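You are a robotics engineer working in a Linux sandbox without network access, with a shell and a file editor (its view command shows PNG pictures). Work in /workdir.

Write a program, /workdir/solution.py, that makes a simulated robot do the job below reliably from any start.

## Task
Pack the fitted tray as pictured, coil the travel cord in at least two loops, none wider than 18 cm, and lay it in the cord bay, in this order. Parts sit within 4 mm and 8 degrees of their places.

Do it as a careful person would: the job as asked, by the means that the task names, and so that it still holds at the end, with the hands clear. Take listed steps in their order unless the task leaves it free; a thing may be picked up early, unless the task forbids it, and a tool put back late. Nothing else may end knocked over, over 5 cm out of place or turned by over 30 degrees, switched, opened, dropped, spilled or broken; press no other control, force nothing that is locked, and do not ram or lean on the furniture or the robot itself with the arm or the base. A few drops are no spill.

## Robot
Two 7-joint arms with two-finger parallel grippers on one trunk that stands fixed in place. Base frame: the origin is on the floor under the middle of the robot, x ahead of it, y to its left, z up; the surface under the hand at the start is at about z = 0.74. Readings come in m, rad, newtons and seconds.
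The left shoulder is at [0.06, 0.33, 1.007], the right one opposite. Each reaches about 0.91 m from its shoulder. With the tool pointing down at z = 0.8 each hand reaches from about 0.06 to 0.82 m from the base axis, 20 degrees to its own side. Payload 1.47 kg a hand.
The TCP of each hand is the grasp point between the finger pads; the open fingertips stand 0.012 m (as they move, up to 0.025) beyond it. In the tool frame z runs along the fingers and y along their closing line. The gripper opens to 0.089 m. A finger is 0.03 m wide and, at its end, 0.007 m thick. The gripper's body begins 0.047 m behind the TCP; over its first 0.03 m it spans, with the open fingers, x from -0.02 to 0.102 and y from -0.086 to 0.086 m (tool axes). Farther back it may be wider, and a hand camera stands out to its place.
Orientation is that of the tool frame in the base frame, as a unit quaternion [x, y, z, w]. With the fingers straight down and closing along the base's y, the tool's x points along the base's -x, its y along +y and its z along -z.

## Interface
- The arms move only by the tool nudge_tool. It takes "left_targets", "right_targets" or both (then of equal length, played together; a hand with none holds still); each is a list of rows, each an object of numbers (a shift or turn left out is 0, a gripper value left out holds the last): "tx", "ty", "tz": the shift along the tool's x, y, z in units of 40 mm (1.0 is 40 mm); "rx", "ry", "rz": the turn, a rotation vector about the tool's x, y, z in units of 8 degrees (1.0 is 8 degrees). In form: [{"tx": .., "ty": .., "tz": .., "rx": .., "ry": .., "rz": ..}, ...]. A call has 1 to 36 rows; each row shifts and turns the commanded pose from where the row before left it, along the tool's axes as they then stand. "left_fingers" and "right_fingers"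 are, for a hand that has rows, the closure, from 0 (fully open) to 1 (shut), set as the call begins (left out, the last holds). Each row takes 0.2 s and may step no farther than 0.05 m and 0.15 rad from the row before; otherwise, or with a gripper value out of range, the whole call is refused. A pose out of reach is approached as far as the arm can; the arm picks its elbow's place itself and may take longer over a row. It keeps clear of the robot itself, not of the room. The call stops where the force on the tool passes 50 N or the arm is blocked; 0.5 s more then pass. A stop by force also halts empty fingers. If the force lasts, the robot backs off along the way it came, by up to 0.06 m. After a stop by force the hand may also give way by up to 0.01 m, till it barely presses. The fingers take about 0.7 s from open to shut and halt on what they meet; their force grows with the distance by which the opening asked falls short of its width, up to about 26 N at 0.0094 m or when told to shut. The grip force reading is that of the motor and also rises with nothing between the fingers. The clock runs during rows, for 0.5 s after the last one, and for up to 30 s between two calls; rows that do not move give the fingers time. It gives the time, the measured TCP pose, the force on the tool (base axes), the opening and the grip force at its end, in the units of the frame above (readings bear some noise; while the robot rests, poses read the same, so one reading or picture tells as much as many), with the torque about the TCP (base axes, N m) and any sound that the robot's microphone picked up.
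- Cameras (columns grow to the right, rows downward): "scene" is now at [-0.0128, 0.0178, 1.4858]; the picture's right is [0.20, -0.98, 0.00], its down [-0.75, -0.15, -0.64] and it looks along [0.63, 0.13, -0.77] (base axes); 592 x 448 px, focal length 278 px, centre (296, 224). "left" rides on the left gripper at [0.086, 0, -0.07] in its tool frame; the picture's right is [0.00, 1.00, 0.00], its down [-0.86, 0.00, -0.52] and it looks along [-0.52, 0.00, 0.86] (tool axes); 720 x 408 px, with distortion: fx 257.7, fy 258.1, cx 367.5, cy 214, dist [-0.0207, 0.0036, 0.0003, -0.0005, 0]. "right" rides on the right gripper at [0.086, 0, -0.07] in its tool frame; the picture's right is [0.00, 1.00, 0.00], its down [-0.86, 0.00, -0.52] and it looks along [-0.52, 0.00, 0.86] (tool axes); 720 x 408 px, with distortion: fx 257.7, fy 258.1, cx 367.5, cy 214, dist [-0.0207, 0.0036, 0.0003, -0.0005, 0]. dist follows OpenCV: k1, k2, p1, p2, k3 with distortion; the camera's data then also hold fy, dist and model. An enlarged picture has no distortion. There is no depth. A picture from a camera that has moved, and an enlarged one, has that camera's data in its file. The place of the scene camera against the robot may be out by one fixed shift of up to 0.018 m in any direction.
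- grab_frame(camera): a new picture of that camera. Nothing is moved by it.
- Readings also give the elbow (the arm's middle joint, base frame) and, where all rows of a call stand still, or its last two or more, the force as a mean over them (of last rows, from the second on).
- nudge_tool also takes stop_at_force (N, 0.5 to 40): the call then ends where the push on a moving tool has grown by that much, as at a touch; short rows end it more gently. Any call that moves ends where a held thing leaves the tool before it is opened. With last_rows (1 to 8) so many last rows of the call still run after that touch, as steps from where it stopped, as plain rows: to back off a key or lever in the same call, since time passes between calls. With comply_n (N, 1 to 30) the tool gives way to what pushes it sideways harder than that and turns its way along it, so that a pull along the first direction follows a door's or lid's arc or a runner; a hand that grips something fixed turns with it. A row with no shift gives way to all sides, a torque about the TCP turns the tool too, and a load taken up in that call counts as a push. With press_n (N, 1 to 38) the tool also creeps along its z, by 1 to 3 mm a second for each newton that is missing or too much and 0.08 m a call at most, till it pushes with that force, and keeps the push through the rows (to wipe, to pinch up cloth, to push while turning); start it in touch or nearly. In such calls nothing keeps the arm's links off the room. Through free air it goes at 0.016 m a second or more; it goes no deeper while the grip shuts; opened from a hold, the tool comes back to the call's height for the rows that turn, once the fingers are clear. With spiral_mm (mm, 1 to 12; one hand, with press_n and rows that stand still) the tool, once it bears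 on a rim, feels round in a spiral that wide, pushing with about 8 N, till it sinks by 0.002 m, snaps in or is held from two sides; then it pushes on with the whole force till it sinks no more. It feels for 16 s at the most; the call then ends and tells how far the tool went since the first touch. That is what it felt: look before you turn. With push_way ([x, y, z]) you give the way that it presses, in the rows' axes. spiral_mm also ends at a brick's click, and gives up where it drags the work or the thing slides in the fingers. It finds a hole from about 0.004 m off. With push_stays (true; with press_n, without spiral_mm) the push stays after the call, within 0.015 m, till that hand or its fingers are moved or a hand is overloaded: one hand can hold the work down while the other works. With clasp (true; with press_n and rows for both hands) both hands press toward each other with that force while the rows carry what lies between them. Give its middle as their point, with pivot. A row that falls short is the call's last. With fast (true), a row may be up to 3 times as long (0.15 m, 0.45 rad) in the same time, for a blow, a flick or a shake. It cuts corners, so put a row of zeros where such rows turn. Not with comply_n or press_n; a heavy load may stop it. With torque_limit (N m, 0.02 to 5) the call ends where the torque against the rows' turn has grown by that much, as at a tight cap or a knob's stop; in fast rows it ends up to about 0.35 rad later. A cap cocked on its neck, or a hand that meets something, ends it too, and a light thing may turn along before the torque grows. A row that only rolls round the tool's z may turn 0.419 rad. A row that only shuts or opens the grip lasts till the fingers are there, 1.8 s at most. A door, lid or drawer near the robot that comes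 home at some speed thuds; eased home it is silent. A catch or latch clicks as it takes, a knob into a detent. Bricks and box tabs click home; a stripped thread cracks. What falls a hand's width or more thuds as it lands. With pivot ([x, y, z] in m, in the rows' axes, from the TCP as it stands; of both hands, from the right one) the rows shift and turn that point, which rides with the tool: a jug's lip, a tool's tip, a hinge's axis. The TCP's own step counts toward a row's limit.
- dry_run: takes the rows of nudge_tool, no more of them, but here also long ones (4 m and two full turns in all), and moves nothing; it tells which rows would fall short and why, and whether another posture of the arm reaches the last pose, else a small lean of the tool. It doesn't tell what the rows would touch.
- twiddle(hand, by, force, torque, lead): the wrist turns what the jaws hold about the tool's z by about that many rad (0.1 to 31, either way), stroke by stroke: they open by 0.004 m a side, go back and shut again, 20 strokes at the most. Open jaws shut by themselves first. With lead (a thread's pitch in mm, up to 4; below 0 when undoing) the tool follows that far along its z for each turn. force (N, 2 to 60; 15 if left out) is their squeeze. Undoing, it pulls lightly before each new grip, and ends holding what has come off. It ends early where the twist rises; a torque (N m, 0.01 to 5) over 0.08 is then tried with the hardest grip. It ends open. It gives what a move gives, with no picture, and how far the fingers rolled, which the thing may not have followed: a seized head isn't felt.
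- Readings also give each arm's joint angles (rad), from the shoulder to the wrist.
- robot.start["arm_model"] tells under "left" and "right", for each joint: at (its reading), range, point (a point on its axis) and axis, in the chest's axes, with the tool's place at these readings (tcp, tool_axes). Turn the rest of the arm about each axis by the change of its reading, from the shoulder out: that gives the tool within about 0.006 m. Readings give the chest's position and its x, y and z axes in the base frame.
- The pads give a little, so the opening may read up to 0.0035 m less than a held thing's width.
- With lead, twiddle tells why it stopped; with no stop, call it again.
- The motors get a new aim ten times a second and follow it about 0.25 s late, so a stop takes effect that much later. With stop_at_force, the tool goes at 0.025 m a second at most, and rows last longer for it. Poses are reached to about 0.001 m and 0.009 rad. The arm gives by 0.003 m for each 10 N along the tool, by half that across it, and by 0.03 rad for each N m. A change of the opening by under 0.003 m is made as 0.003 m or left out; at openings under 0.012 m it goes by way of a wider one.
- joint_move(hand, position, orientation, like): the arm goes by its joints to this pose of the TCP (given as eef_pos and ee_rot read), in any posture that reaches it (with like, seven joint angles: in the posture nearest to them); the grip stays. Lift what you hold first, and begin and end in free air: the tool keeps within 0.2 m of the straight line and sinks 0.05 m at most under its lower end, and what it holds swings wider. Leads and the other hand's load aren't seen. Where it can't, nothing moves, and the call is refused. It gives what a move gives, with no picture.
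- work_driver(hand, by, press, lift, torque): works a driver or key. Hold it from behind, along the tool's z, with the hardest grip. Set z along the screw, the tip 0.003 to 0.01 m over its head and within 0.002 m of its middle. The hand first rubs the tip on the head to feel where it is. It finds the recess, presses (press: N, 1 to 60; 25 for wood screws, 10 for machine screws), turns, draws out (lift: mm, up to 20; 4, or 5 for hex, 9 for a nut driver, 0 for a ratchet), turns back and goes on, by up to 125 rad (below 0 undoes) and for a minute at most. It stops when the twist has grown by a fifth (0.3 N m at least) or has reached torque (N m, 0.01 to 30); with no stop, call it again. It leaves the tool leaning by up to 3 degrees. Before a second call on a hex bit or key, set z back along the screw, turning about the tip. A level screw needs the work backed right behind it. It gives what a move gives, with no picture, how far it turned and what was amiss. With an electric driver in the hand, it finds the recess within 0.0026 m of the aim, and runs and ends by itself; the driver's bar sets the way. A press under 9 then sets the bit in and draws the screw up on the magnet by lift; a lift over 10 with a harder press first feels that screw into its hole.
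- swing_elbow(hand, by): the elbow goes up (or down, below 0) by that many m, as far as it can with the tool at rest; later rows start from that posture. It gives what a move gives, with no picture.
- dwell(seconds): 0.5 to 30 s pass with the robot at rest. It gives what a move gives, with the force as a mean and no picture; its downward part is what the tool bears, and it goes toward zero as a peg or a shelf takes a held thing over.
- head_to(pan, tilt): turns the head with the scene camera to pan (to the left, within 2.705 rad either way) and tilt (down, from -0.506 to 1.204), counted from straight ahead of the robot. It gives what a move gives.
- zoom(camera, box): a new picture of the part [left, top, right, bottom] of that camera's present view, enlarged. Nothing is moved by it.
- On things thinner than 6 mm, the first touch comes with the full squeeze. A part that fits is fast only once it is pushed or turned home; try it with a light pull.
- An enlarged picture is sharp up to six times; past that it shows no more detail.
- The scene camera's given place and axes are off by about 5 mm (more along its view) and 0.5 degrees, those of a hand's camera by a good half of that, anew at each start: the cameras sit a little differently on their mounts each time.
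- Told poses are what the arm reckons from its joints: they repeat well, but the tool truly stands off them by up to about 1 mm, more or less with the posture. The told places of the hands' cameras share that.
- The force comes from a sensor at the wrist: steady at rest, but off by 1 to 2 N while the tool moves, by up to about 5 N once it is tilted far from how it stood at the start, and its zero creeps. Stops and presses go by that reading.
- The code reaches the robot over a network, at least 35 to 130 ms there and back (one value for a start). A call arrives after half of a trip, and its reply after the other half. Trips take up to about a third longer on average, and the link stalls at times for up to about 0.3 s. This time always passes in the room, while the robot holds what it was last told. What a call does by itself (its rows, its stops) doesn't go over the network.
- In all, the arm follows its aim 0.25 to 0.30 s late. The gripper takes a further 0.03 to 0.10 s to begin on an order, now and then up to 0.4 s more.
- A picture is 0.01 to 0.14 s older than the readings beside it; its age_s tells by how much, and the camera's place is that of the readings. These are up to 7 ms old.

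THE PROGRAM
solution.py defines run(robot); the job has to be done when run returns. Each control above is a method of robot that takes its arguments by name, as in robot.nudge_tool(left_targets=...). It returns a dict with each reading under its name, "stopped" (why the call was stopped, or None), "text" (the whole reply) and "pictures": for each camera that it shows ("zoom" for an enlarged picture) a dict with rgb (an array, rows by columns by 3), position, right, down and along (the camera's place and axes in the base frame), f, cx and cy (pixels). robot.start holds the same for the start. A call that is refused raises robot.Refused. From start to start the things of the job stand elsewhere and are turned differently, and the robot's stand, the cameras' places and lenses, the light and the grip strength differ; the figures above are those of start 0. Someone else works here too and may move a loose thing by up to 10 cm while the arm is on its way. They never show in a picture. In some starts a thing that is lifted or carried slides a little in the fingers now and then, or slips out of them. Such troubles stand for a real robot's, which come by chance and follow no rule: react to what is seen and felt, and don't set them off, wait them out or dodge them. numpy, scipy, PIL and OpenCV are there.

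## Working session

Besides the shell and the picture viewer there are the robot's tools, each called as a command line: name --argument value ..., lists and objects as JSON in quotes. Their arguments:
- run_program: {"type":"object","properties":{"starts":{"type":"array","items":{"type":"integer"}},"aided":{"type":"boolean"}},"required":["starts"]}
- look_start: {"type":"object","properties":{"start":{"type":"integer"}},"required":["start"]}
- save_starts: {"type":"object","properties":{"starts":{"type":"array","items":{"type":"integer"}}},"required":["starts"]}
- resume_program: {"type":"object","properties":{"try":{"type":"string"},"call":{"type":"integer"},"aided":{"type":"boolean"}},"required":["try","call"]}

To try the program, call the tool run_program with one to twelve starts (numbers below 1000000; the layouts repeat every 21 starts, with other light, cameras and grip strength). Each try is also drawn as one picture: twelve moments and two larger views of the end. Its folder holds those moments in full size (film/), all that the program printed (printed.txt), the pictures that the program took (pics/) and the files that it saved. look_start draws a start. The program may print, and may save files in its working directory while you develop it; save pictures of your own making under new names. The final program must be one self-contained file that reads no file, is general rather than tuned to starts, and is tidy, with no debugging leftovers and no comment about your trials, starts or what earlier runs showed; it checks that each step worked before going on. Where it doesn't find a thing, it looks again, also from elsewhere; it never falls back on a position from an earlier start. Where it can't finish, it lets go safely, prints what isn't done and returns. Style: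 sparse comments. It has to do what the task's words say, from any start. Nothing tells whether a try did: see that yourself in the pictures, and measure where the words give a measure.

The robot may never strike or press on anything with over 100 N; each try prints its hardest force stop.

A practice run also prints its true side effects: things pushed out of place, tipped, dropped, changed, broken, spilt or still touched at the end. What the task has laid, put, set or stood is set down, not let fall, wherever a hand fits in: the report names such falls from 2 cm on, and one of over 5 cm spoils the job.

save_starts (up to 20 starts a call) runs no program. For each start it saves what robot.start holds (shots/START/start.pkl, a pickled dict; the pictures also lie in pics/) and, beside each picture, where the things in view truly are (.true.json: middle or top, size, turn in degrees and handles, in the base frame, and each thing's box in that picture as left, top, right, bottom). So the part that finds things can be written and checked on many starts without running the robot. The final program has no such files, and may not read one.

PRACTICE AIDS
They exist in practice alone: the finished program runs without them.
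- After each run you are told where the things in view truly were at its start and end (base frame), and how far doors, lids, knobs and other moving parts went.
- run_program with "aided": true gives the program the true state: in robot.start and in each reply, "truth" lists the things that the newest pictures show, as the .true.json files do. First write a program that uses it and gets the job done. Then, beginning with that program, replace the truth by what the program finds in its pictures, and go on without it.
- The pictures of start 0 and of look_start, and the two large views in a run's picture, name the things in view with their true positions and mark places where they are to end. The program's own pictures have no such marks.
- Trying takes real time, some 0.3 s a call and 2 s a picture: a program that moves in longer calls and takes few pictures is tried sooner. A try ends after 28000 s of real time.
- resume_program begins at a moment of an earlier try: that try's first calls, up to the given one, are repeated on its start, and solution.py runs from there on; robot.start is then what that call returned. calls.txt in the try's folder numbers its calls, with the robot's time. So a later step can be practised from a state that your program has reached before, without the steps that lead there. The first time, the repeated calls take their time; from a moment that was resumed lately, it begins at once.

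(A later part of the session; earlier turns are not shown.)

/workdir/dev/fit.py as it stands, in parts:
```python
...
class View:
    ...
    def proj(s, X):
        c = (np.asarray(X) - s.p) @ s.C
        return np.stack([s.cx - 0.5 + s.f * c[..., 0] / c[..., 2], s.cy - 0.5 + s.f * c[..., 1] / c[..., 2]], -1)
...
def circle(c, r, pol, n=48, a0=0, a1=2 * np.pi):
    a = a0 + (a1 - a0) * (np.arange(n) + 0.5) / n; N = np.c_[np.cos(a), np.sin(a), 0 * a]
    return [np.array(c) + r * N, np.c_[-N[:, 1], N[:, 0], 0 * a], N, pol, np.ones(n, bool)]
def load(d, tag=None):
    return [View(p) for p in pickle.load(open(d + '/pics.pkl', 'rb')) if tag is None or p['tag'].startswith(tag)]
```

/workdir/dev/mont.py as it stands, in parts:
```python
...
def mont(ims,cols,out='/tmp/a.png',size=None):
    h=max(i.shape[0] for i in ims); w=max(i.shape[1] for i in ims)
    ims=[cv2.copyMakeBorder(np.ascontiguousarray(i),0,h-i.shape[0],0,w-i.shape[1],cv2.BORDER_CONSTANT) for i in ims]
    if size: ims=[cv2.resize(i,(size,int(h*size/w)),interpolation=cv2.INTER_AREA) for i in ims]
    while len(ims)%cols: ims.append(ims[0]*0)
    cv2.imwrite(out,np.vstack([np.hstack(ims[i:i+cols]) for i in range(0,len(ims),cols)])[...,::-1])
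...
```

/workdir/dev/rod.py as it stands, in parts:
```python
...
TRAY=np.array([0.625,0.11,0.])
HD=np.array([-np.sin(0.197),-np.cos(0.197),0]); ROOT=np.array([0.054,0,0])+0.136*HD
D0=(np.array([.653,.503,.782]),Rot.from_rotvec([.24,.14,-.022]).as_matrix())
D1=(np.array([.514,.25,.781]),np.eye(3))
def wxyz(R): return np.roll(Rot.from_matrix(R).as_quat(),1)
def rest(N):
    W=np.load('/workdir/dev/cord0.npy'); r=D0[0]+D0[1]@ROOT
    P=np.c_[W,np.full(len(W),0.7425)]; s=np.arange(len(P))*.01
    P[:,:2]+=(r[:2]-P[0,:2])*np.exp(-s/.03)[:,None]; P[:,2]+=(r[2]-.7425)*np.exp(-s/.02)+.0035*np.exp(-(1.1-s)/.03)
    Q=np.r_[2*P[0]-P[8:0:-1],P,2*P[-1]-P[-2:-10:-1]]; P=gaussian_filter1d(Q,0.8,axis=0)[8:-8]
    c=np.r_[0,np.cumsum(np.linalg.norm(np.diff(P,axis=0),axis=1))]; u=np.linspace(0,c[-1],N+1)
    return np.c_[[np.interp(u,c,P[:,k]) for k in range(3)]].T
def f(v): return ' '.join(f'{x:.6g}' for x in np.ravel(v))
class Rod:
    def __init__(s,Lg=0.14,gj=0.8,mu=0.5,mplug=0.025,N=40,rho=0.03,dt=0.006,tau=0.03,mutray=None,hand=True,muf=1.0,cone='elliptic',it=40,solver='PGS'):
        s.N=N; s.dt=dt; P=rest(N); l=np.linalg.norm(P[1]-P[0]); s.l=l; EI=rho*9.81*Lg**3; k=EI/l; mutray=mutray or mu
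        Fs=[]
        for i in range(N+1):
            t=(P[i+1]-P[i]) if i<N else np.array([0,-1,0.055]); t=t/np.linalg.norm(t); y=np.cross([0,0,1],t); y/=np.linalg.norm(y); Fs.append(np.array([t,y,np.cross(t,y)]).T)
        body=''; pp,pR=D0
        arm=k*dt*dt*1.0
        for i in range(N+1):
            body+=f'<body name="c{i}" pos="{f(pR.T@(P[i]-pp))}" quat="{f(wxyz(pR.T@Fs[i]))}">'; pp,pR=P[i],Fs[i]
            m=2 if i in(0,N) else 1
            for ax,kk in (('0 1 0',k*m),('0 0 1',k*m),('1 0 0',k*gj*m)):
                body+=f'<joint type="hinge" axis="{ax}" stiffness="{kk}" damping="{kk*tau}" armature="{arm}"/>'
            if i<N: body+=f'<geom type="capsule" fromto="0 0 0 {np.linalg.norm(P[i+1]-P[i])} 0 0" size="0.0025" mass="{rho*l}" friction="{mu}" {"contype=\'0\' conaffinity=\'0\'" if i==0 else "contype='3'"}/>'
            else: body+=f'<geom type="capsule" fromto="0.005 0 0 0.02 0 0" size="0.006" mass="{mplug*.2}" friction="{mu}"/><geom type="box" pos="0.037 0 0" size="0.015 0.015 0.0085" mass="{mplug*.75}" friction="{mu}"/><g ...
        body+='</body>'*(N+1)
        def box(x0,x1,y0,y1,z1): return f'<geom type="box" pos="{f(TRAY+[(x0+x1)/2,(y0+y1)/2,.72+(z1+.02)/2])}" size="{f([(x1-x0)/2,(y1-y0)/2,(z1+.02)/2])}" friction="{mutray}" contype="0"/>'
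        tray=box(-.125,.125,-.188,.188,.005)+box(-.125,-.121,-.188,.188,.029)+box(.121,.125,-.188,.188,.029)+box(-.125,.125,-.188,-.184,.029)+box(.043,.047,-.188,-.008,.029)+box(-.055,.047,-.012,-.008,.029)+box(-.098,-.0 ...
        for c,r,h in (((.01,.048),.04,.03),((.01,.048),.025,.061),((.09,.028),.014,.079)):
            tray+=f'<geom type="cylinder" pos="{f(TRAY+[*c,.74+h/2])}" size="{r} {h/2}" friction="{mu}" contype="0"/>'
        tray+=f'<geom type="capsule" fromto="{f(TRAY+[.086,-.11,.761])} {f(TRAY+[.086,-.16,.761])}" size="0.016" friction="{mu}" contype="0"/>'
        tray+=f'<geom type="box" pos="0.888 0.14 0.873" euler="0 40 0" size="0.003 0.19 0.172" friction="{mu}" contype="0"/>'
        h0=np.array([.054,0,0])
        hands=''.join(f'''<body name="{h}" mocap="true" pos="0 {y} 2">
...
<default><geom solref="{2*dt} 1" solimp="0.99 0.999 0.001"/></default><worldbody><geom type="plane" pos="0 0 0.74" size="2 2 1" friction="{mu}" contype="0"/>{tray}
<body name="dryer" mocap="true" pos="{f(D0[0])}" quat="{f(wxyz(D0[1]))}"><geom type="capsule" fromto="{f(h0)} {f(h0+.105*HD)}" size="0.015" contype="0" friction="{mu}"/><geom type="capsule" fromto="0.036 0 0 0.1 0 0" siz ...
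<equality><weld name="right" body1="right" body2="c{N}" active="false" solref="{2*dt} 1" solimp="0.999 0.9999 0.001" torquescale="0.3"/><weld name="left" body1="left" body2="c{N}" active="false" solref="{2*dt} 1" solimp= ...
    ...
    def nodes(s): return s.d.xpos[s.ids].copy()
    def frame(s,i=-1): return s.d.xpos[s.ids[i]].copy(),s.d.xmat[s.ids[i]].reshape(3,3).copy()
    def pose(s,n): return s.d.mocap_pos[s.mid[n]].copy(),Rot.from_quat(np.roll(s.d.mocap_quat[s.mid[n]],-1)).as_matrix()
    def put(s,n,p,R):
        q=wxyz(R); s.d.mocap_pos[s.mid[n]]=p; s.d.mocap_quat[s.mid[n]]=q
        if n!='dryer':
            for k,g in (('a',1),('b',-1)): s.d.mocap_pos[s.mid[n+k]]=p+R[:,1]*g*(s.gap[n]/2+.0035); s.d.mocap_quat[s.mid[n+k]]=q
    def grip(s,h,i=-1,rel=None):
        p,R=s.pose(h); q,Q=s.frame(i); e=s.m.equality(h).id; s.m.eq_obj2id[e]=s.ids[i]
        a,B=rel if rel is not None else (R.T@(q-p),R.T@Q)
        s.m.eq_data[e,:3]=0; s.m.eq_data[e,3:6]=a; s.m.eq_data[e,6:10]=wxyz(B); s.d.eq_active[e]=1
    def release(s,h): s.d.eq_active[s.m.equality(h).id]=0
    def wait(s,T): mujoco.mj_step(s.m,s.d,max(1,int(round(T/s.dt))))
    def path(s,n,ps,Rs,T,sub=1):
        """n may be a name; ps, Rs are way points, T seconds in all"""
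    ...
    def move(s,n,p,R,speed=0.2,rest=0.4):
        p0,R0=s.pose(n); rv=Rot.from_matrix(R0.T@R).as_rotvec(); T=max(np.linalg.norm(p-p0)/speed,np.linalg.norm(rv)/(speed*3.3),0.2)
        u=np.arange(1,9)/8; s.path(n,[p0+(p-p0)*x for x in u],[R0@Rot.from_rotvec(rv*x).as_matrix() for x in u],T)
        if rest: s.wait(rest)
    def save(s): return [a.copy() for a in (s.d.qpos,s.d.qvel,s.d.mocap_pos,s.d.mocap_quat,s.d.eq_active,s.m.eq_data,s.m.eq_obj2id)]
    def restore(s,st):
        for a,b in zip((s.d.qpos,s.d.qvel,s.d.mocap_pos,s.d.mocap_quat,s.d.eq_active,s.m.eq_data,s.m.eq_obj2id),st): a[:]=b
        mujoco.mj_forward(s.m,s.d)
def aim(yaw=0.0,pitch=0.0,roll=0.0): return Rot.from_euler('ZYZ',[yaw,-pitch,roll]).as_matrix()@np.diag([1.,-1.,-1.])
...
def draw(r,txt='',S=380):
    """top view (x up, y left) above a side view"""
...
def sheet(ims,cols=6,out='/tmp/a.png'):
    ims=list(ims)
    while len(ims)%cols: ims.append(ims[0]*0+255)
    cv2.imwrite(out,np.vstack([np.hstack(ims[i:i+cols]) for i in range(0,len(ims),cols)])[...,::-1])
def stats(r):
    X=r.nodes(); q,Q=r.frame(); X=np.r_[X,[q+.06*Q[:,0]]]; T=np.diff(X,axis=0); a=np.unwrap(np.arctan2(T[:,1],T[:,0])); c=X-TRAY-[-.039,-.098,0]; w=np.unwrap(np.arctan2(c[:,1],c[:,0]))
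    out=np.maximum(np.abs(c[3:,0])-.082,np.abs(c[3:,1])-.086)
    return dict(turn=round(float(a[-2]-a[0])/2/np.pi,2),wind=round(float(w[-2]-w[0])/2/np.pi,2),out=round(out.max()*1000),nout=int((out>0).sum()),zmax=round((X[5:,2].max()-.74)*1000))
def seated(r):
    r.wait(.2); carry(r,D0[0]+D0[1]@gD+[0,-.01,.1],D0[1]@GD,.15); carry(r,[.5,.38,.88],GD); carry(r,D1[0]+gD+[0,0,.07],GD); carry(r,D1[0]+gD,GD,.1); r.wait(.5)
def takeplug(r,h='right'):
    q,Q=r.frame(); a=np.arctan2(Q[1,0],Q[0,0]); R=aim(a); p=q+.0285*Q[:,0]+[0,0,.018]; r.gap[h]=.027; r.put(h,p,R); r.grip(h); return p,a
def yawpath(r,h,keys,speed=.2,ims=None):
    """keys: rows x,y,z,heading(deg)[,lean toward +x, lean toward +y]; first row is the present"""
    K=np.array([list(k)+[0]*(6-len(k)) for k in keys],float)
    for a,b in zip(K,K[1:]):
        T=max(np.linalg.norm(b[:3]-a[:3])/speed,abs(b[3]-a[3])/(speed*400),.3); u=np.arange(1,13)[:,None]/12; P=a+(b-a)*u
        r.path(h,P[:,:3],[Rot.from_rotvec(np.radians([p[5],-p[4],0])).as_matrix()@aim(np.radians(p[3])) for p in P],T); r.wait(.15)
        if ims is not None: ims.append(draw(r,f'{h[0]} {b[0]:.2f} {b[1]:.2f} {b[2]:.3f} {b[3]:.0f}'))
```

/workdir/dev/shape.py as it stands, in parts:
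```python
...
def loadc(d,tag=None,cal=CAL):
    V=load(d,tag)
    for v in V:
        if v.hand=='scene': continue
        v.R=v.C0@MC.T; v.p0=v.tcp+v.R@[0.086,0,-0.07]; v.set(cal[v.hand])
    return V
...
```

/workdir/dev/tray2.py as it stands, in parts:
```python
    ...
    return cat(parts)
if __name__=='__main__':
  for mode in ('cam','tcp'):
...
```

View /tmp/a.png

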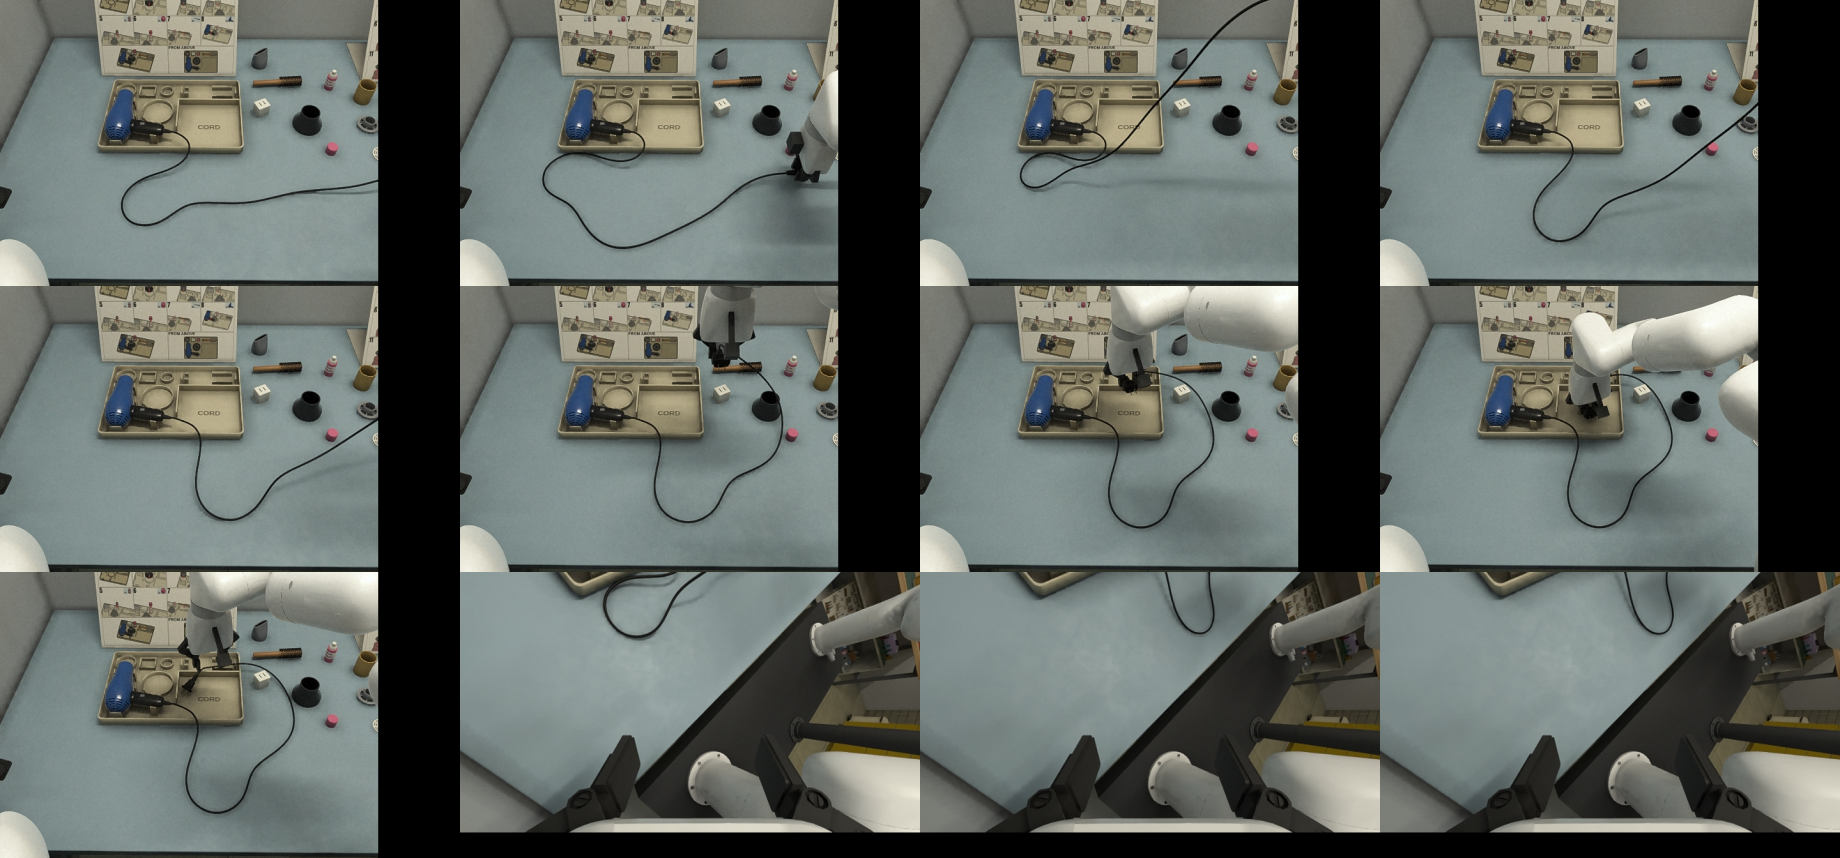

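```bash
cd /workdir && python3 - <<'E'
s=open('dev/rod.py').read()
s=s.replace("def rest(N):\n    W=np.load('/workdir/dev/cord0.npy'); r=D0[0]+D0[1]@ROOT","def rest(N,D0,drop):\n    W=np.load('/workdir/dev/cord0.npy'); r=D0[0]+D0[1]@ROOT")
s=s.replace("(r[2]-.7425)*np.exp(-s/.02)","(r[2]-.7425)*np.exp(-(s/drop)**2)")
s=s.replace("hand=True,muf","tilt=1.0,drop=.03,lscale=1.0,hand=True,muf")
s=s.replace("s.N=N; s.dt=dt; P=rest(N);","s.N=N; s.dt=dt; Dr=(D0[0]+[0,0,-.0055*(1-tilt)],Rot.from_rotvec(np.array([.24*tilt,.14*tilt,-.022])).as_matrix()); P=rest(N,Dr,drop); P=P[0]+(P-P[0])*lscale;")
s=s.replace("body=''; pp,pR=D0","body=''; pp,pR=Dr").replace('''mocap="true" pos="{f(D0[0])}" quat="{f(wxyz(D0[1]))}"''','''mocap="true" pos="{f(Dr[0])}" quat="{f(wxyz(Dr[1]))}"''')
open('dev/rod.py','w').write(s)
E
cat > dev/cma.py <<'E'
import numpy as np,time
from multiprocessing import Pool
def cma(fn,x0,sig,gens,lam=16,seed=0,log=None,T=1e9):
    """plain CMA-ES in units of sig"""
    x0=np.array(x0,float); sig=np.array(sig,float); n=len(x0); rng=np.random.default_rng(seed); mu=lam//2
    w=np.log(mu+.5)-np.log(np.arange(1,mu+1)); w/=w.sum(); me=1/(w**2).sum()
    cc=(4+me/n)/(n+4+2*me/n); cs=(me+2)/(n+me+5); c1=2/((n+1.3)**2+me); cm=min(1-c1,2*(me-2+1/me)/((n+2)**2+me)); ds=1+cs+2*max(0,np.sqrt((me-1)/(n+1))-1)
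    m=np.zeros(n); C=np.eye(n); s=1.; pc=np.zeros(n); ps=np.zeros(n); chi=np.sqrt(n)*(1-1/(4*n)); best=(1e18,x0); t0=time.time()
    with Pool(2) as pool:
        for g in range(gens):
            D,B=np.linalg.eigh(C); D=np.sqrt(np.maximum(D,1e-12)); Z=rng.normal(size=(lam,n)); Y=Z*D@B.T; X=x0+(m+s*Y)*sig
            F=np.array(pool.starmap(fn,[(x,g) for x in X],1)); i=np.argsort(F)[:mu]
            if F[i[0]]<best[0]: best=(F[i[0]],X[i[0]])
            y=w@Y[i]; m=m+s*y; ps=(1-cs)*ps+np.sqrt(cs*(2-cs)*me)*(B@(w@Z[i])); pc=(1-cc)*pc+np.sqrt(cc*(2-cc)*me)*y
            C=(1-c1-cm)*C+c1*np.outer(pc,pc)+cm*(Y[i].T*w)@Y[i]; s*=np.exp(cs/ds*(np.linalg.norm(ps)/chi-1))
            print(g,round(F.min(),2),round(float(np.median(F)),2),'s',round(s,2),np.round(x0+m*sig,3).tolist(),flush=True)
            if time.time()-t0>T: break
    return x0+m*sig,best
E
cat > dev/rodcal.py <<'E'
from rod import *; from shape import *; import time,sys
V=[]
for run,tags in (('008','34567'),('009','abcdefgh')):
  for v in loadc(f'runs/{run}_start0'):
    if v.hand=='scene' and v.tag in tags:
        g=v.rgb.mean(2).astype(np.float32); k=7 if v.box is None else 11; bh=cv2.morphologyEx(cv2.GaussianBlur(g,(0,0),.6),cv2.MORPH_BLACKHAT,np.ones((k,k),np.uint8))
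        v.dt=cv2.distanceTransform((~((bh>28)&(g<95))).astype(np.uint8),cv2.DIST_L2,3)/v.f*900; V.append(v)
def play(**kw):
    r=Rod(**kw); seated(r); out={}
    a=np.radians(-26); R=aim(a); c=np.array([.527,-.256,.748]); d=np.array([np.cos(a),np.sin(a),0]); p=c-.006*d+[0,0,.018]
    F=Rot.from_euler('ZY',[a,-.09]).as_matrix(); rel=(R.T@(c-.0345*F[:,0]-p),R.T@F)
    q,Q=r.frame(); R1=Q@rel[1].T; r.put('right',q-R1@rel[0],R1); r.grip('right',rel=rel); r.move('right',p,R); r.move('right',p+[0,0,.1],R); st=r.save()
    for k,(q,Q) in enumerate((([.45,-.3,1.1],aim(-.8)),([.45,-.65,1.1],aim(-1.4)),([.4,-.85,1.],aim(-1.4)),([.4,-.65,.9],aim(-1.4)),([.4,-.3,.85],aim(-1.4)),([.4,-.3,.768],aim(-1.4)))):
        r.move('right',np.array(q),Q,rest=.8); out[str(k+2)]=r.nodes()
    r.restore(st)
    for x,y,z,h,tag in [(0.4, -0.55, 0.85, -90, 'a'), (0.42, -0.3, 0.8, -90, 'b'), (0.45, -0.25, 1.25, -90, 'c'), (0.45, -0.25, 1.25, 0, None), (0.45, -0.25, 1.25, 90, 'd'), (0.45, -0.45, 1.2, 150, 'e'), (0.55, -0.1, 1.0, 180, 'f'), (0.586, 0.012, 0.88, 200, 'g'), (0.586, 0.012, 0.773, 200, 'h')]:
        r.move('right',np.array([x,y,z]),aim(np.radians(h)),speed=.15,rest=.8); out[tag]=r.nodes()
    return out
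def err(out,off=(0,0,0)):
    e=[]
    for v in V:
        d=map_coordinates(v.dt,v.proj(out[v.tag]+off).T[::-1],order=1,cval=np.nan); e.append(np.nanmean(np.minimum(d,50)) if np.isfinite(d).sum()>10 else 50)
    return np.array(e)
def kw(x): return dict(Lg=np.exp(x[0]),gj=np.exp(x[1]),mu=np.exp(x[2]),tilt=x[3],drop=np.exp(x[4]),lscale=x[5])
def cost(x,g=0): return err(play(**kw(x)),[x[6],x[7],0]).mean()
if __name__=='__main__':
    from cma import cma
    m,b=cma(cost,[np.log(.15),np.log(.8),np.log(.5),.6,np.log(.04),1,0,0],[.15,.35,.35,.4,.3,.01,.003,.003],40,lam=12,T=480); print(kw(m),m,kw(b[1]),b); np.save('dev/rodfit.npy',m)
    out=play(**kw(m)); print(err(out,[m[6],m[7],0]).round(1)); ims=[]
    for v in V:
        im=np.ascontiguousarray(v.rgb).copy()
        for p in v.proj(out[v.tag]+[m[6],m[7],0]): cv2.circle(im,tuple(np.round(p*16).astype(int)),24,(255,0,0),-1,cv2.LINE_AA,4)
        ims.append(im)
    mont(ims[5:],4,size=440)
E
export OMP_NUM_THREADS=1; python3 dev/rodcal.py | cut -c1-260 | awk 'NR%3==0 || NR>24'
```

```text
2 8.75 11.02 s 0.94 [-1.934, 0.307, -1.038, 0.53, -3.665, 0.998, -0.003, -0.001]
5 7.72 10.45 s 1.03 [-1.861, 0.524, -0.953, 1.139, -4.014, 1.01, -0.002, -0.001]
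8 7.0 8.96 s 0.89 [-1.913, -0.002, -0.885, 1.138, -4.047, 1.009, 0.001, -0.003]
11 7.15 8.7 s 0.86 [-1.902, -0.136, -0.877, 1.317, -4.336, 1.023, -0.001, -0.007]
14 7.33 8.27 s 0.7 [-1.871, 0.286, -0.923, 1.413, -4.144, 1.017, 0.001, -0.004]
17 6.31 7.9 s 0.6 [-1.875, 0.291, -0.855, 0.927, -4.306, 1.016, 0.002, -0.006]
20 6.49 7.59 s 0.59 [-1.86, 0.215, -0.785, 1.007, -4.626, 1.019, 0.001, -0.008]
```

View /tmp/a.png

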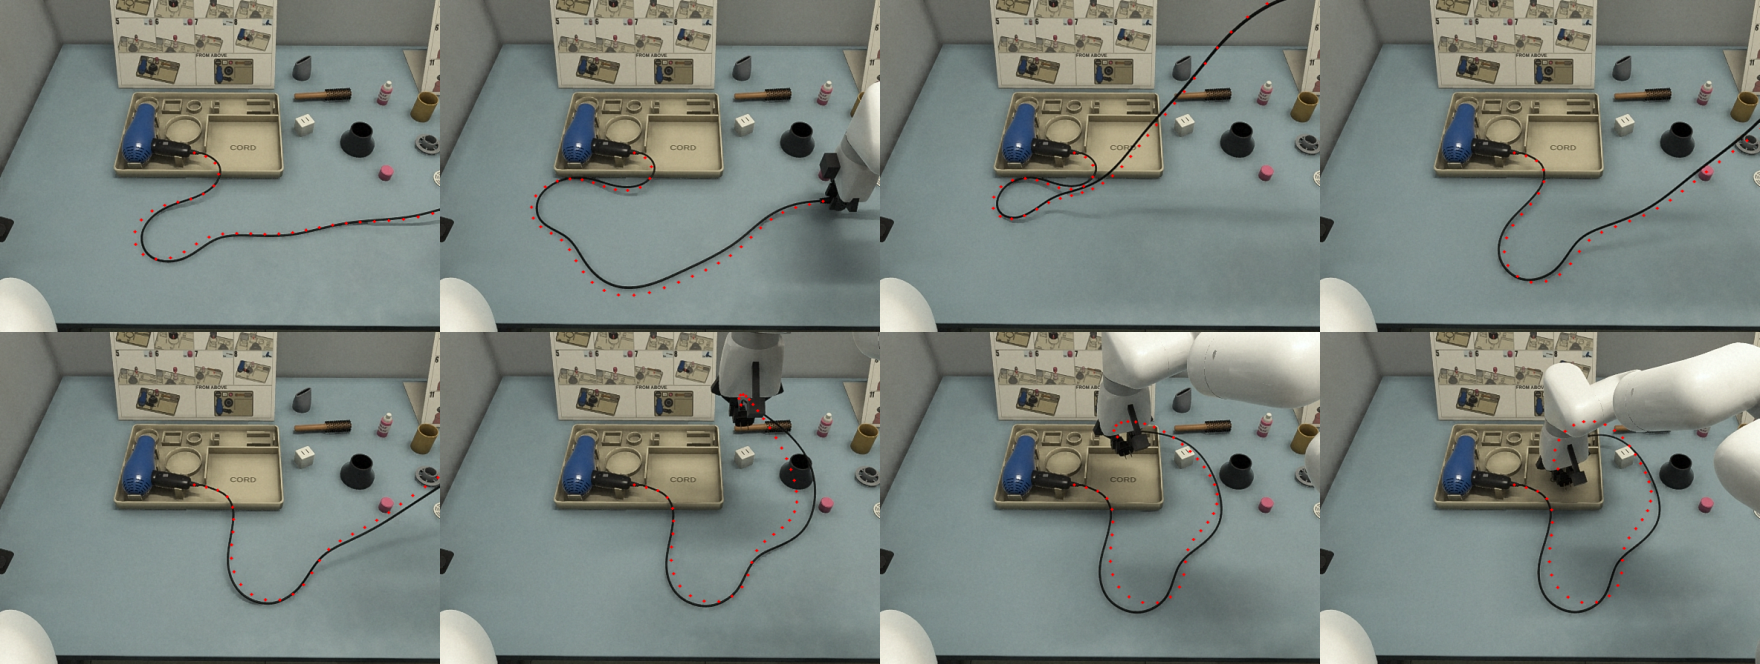

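```bash
cd /workdir && python3 - <<'E'
s=open('dev/rod.py').read()
s=s.replace("Lg=0.14,gj=0.8,mu=0.5,","Lg=0.155,gj=1.0,mu=0.45,").replace("drop=.03,lscale=1.0","drop=.012,lscale=1.015,mend=1.0")
s=s.replace("m=2 if i in(0,N) else 1","m=2 if i==0 else mend if i==N else 1")
s+='''
def takecord(r,h,sv,head=None):
    i=int(sv/r.l); q,Q=r.frame(i); a=np.arctan2(Q[1,0],Q[0,0]); p=q+r.l/2*Q[:,0]+[0,0,.022]; r.gap[h]=.0062; r.put(h,p,aim(a)); r.grip(h,i); return p,a
def letgo(r,h,gap,T=.4):
    r.release(h); p,R=r.pose(h)
    for g in np.linspace(r.gap[h],gap,20): r.gap[h]=g; r.put(h,p,R); r.wait(T/20)
def away(r,h,d=.12):
    p,R=r.pose(h); r.move(h,p-d*R[:,2],R,rest=0); r.put(h,np.array([0,0,2.+(h=='left')]),R)
def dedup(a,ref): return a+360*round((ref-a)/360)
'''
open('dev/rod.py','w').write(s)
E
cat > /tmp/t.py <<'E'
import sys,time; sys.path.insert(0,'/workdir/dev')
from rod import *
t=time.time(); r=Rod(); seated(r); ims=[]; st=r.save()
for sv in (.56,.66):
    r.restore(st); p,a=takecord(r,'left',sv); a=np.degrees(a); print(p,a)
    yawpath(r,'left',[[*p,a],[.5,.0,1.0+sv*.3,-90]])
    z=1.0+sv*.36
    yawpath(r,'left',[[.5,.0,1.0+sv*.3,-90],[.56,.02,z,90],[.55,.02,z,270],[.53,.0,1.05,270],[.53,0,.9,270],[.53,0,.82,270],[.53,0.0,.773,270]],ims=ims)
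    print(stats(r))
    letgo(r,'left',.02); ims.append(draw(r,'open')); away(r,'left'); r.wait(1); ims.append(draw(r,'away'))
sheet(ims,4); print(time.time()-t)
E
python3 /tmp/t.py
```

```text
[0.36219647 0.04114866 0.76448374] -102.01432372561423
{'turn': -1.95, 'wind': 0.36, 'out': 146, 'nout': 33, 'zmax': 65}
[ 0.34886839 -0.04096954  0.76448833] -92.39486855791502
{'turn': 0.22, 'wind': 0.32, 'out': 149, 'nout': 32, 'zmax': 99}
1.8958187103271484
```

View /tmp/a.png

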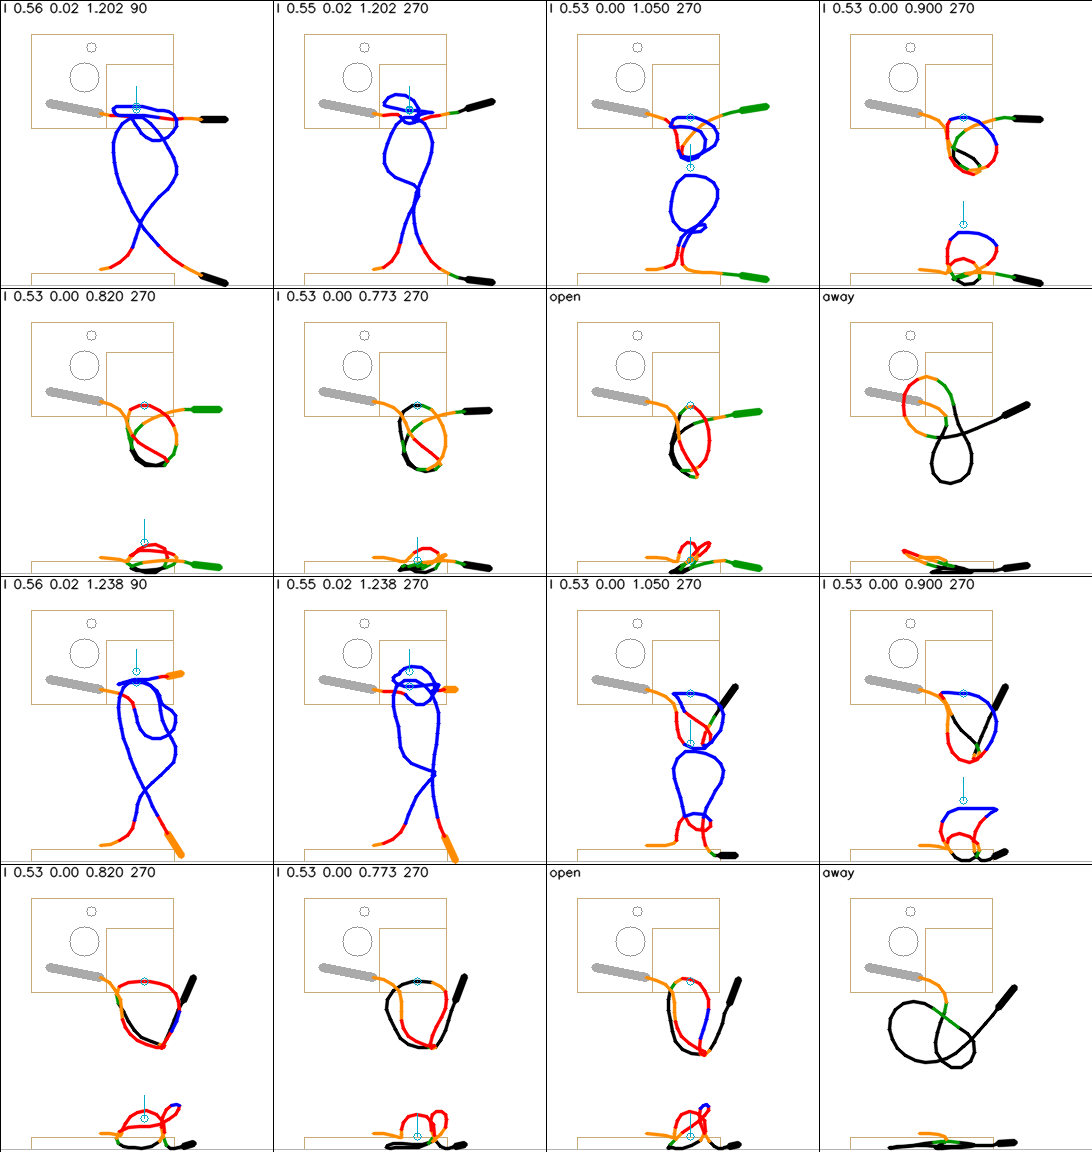

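```bash
cd /workdir && cat >> dev/rod.py <<'E'
def setshape(r,P,twist=lambda s:0):
    """P a dense curve from the root; twist(s) extra roll of the frames"""
    c=np.r_[0,np.cumsum(np.linalg.norm(np.diff(P,axis=0),axis=1))]; u=np.arange(r.N+2)*r.l; X=np.c_[[np.interp(u,c,P[:,k]) for k in range(3)]].T
    r.put('dryer',*D1); F=D1[1]; G=None
    for i in range(r.N+1):
        B=Rot.from_quat(np.roll(r.m.body_quat[r.ids[i]],-1)).as_matrix(); t=X[i+1]-X[i]; t/=np.linalg.norm(t)
        if G is None: G=F@B
        ax=np.cross(G[:,0],t); G=Rot.from_rotvec(ax/(np.linalg.norm(ax)+1e-12)*np.arccos(np.clip(G[:,0]@t,-1,1))).as_matrix()@G
        W=G@Rot.from_euler('X',twist(u[i])).as_matrix(); r.d.qpos[3*i:3*i+3]=Rot.from_matrix((F@B).T@W).as_euler('YZX'); F=W
    r.d.qvel[:]=0; mujoco.mj_forward(r.m,r.d)
def coil(R=.068):
    C=TRAY+[-.039,-.098,0]; root=D1[0]+ROOT; th=np.radians(180)+np.linspace(0,18,600); rr=R-np.linspace(0,.015,600)
    H=np.c_[C[0]+rr*np.cos(th),C[1]+rr*np.sin(th),.752+.01*np.exp(-(th-np.pi)*1.5)+.0*th]; H[:,2]+=np.clip((th-np.pi-4)/6.28,0,3)*.005
    u=np.linspace(0,1,30,endpoint=False)[:,None]; a,b,c,d=root,root+.03*HD,H[0]+[0,.03,.006],H[0]
    return np.r_[(1-u)**3*a+3*u*(1-u)**2*b+3*u*u*(1-u)*c+u**3*d,H]
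E
cat > /tmp/t.py <<'E'
import sys,time; sys.path.insert(0,'/workdir/dev')
from rod import *
t=time.time(); ims=[]
for name,tw in (('0',lambda s:0),('+1 all',lambda s:2*np.pi*s/1.1),('-1 all',lambda s:-2*np.pi*s/1.1),('+1 first',lambda s:2*np.pi*min(s/.3,1)),('-1 first',lambda s:-2*np.pi*min(s/.3,1)),('-1 last',lambda s:-2*np.pi*max(s/.55-1,0))):
    r=Rod(); setshape(r,coil(),tw); 
    D=r.m.dof_damping.copy(); r.m.dof_damping[:]=D*30; r.wait(1.5); ims.append(draw(r,name)); r.m.dof_damping[:]=D; r.wait(3); ims.append(draw(r,name)); print(name,stats(r))
sheet(ims,6); print(time.time()-t)
E
python3 /tmp/t.py
```

```text
0 {'turn': 2.26, 'wind': 1.42, 'out': 16, 'nout': 3, 'zmax': 91}
+1 all {'turn': 2.09, 'wind': 2.24, 'out': 26, 'nout': 4, 'zmax': 46}
-1 all {'turn': 2.36, 'wind': 2.56, 'out': -2, 'nout': 0, 'zmax': 30}
+1 first {'turn': 2.39, 'wind': 2.6, 'out': 6, 'nout': 1, 'zmax': 27}
-1 first {'turn': 1.44, 'wind': 1.68, 'out': 28, 'nout': 4, 'zmax': 33}
-1 last {'turn': 2.08, 'wind': 2.24, 'out': 23, 'nout': 8, 'zmax': 40}
3.119877815246582
```

View /tmp/a.png

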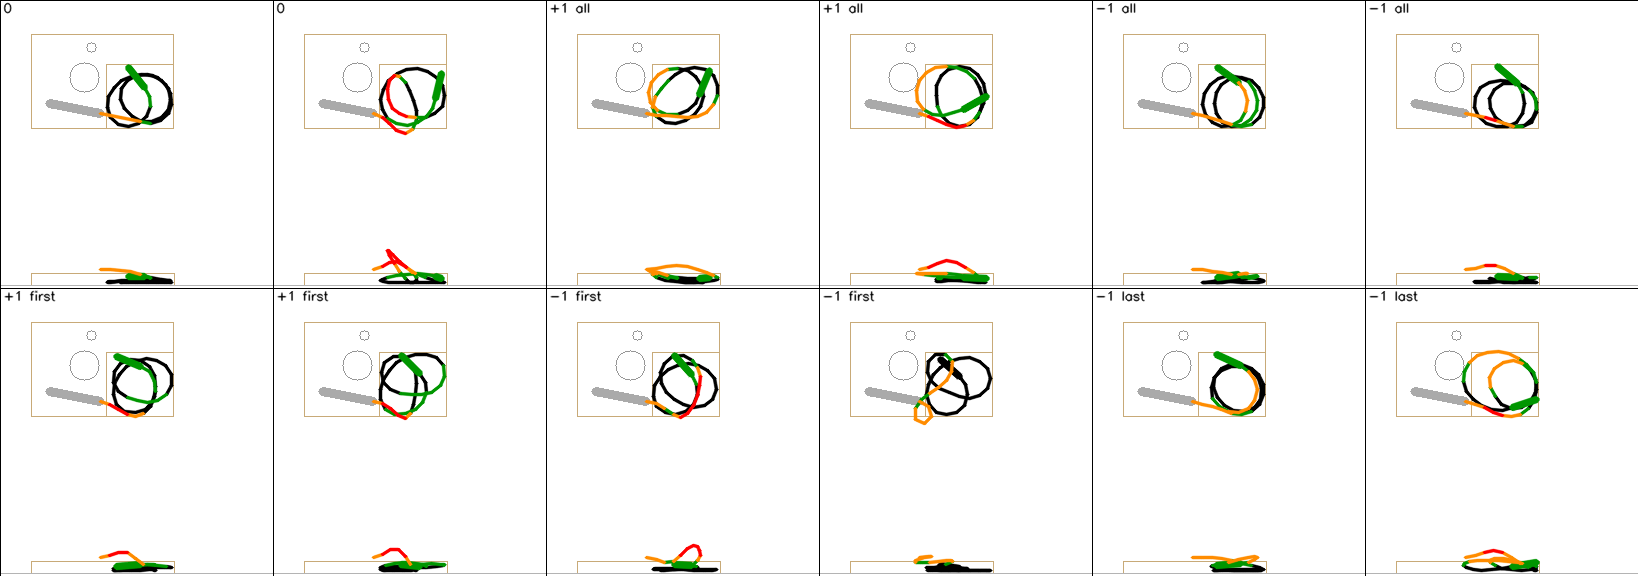

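```bash
cd /workdir && cat > /tmp/t.py <<'E'
import sys,time; sys.path.insert(0,'/workdir/dev')
from rod import *
t=time.time(); r=Rod(); seated(r); ims=[]; st=r.save()
for sv,end,P in ((.33,90,[.65,.012]),(.42,170,[.61,.075]),(.33,-270,[.65,.012]),(.25,30,[.62,-.05])):
    r.restore(st); p,a=takecord(r,'left',sv); a=dedup(np.degrees(a),-160); print(p,a)
    yawpath(r,'left',[[*p,a],[p[0],p[1]-.03,.85,a],[.48,.05,.95,-90 if end>0 else -200]])
    yawpath(r,'left',[[.48,.05,.95,-90 if end>0 else -200],[.57,.02,.96,end],[P[0],P[1],.88,end],[P[0],P[1],.772,end]],ims=ims)
    print(stats(r))
    letgo(r,'left',.02); ims.append(draw(r,'open')); away(r,'left'); r.wait(1); ims.append(draw(r,'away'))
sheet(ims,5); print(time.time()-t)
E
python3 /tmp/t.py
```

```text
[0.39675902 0.25005845 0.76435608] -182.3632330387566
{'turn': 0.92, 'wind': 1.39, 'out': 529, 'nout': 22, 'zmax': 33}
[0.3434483  0.17447784 0.76451384] -76.11202023081326
{'turn': 0.97, 'wind': 0.4, 'out': 424, 'nout': 25, 'zmax': 103}
[0.39675902 0.25005845 0.76435608] -182.3632330387566
{'turn': 1.11, 'wind': 1.38, 'out': 521, 'nout': 23, 'zmax': 69}
[0.4406799  0.22264728 0.76524136] -239.4398445931219
{'turn': 0.91, 'wind': 1.35, 'out': 497, 'nout': 22, 'zmax': 33}
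3.1797561645507812
```

View /tmp/a.png

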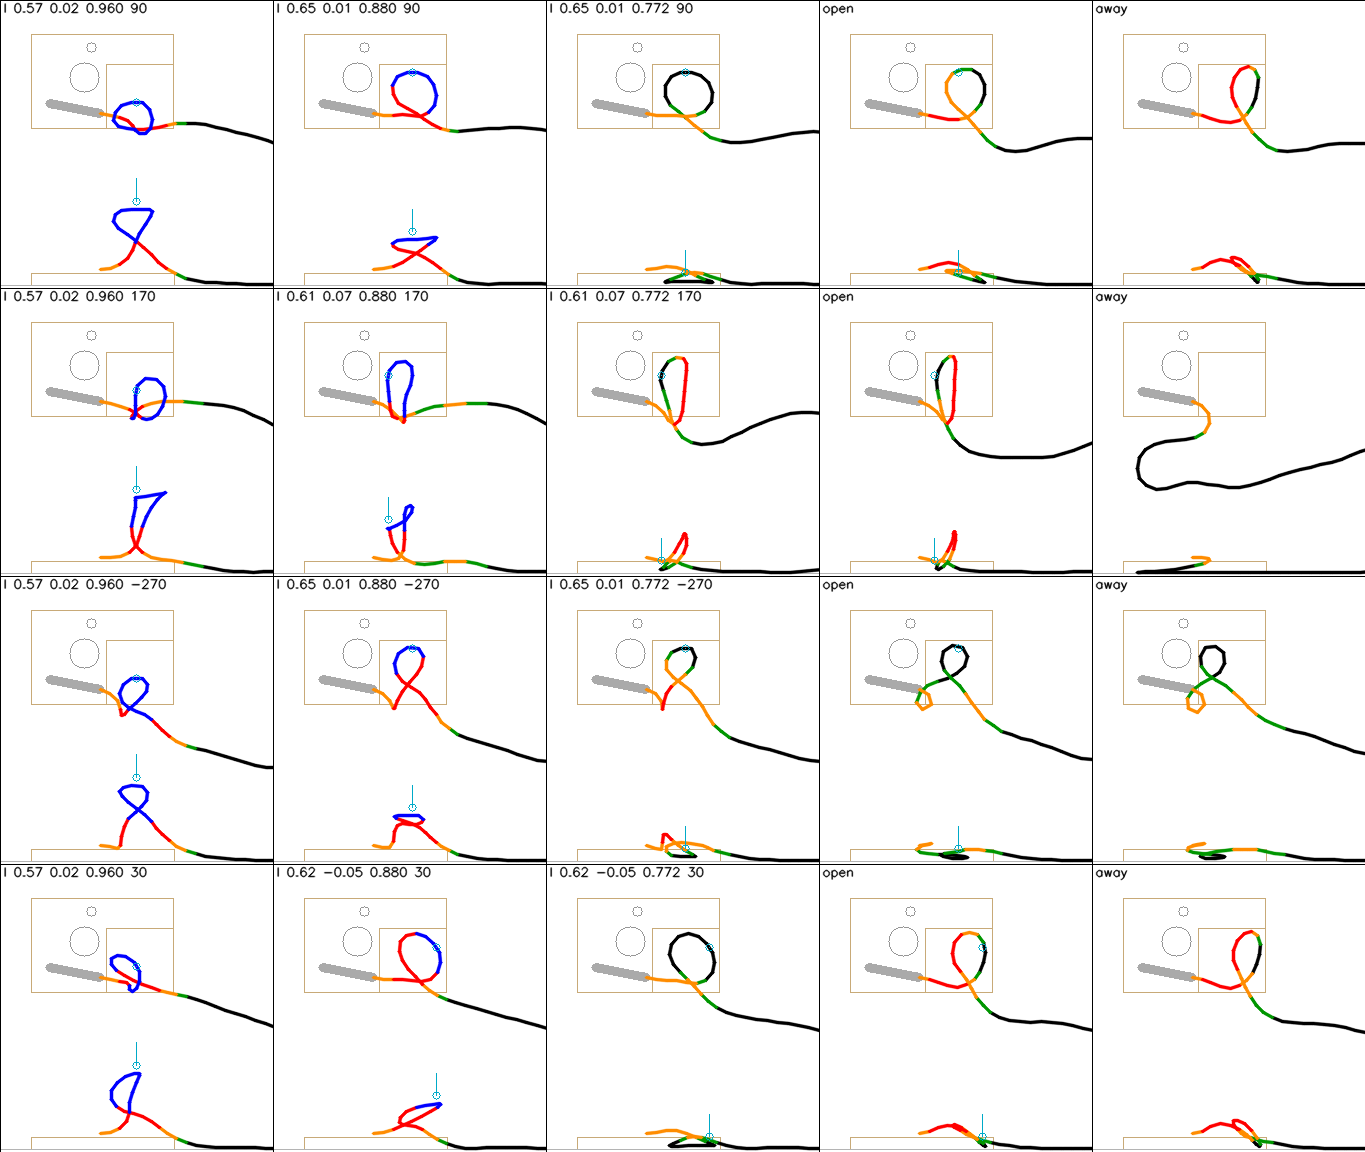

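```bash
cd /workdir && cat > /tmp/t.py <<'E'
import sys,time; sys.path.insert(0,'/workdir/dev')
from rod import *
t=time.time(); r=Rod(); seated(r); ims=[]
p,a=takecord(r,'left',.31); a=dedup(np.degrees(a),-160); end=80; P=[.655,.0]
yawpath(r,'left',[[*p,a],[p[0],p[1]-.03,.85,a],[.48,.05,.95,-90],[.57,.02,.96,end],[P[0],P[1],.88,end],[P[0],P[1],.772,end]]); st=r.save()
for hold in (0,1):
  for z in (.80,.86):
    r.restore(st); r.gap['left']=.0062
    if not hold: letgo(r,'left',.02); away(r,'left')
    p,a=takeplug(r); a=dedup(np.degrees(a),-90)
    yawpath(r,'right',[[*p,a],[.6,-.45,z,-30],[.72,-.25,z,45]])
    yawpath(r,'right',[[.72,-.25,z,45],[.66,-.08,z,135],[.57,-.0,z,225],[.55,-.03,z,315],[.58,-.03,.775,385]],ims=ims)
    letgo(r,'right',.045); away(r,'right'); ims.append(draw(r,'open'))
    if hold: letgo(r,'left',.015); away(r,'left')
    r.wait(1); ims.append(draw(r,'away')); print(stats(r))
sheet(ims,6); print(time.time()-t)
E
python3 /tmp/t.py
```

```text
{'turn': 1.24, 'wind': 1.35, 'out': 97, 'nout': 27, 'zmax': 54}
{'turn': 1.52, 'wind': 0.49, 'out': 174, 'nout': 23, 'zmax': 75}
{'turn': 2.05, 'wind': 2.18, 'out': 58, 'nout': 10, 'zmax': 41}
{'turn': 1.78, 'wind': 1.2, 'out': 104, 'nout': 21, 'zmax': 90}
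4.118302345275879
```

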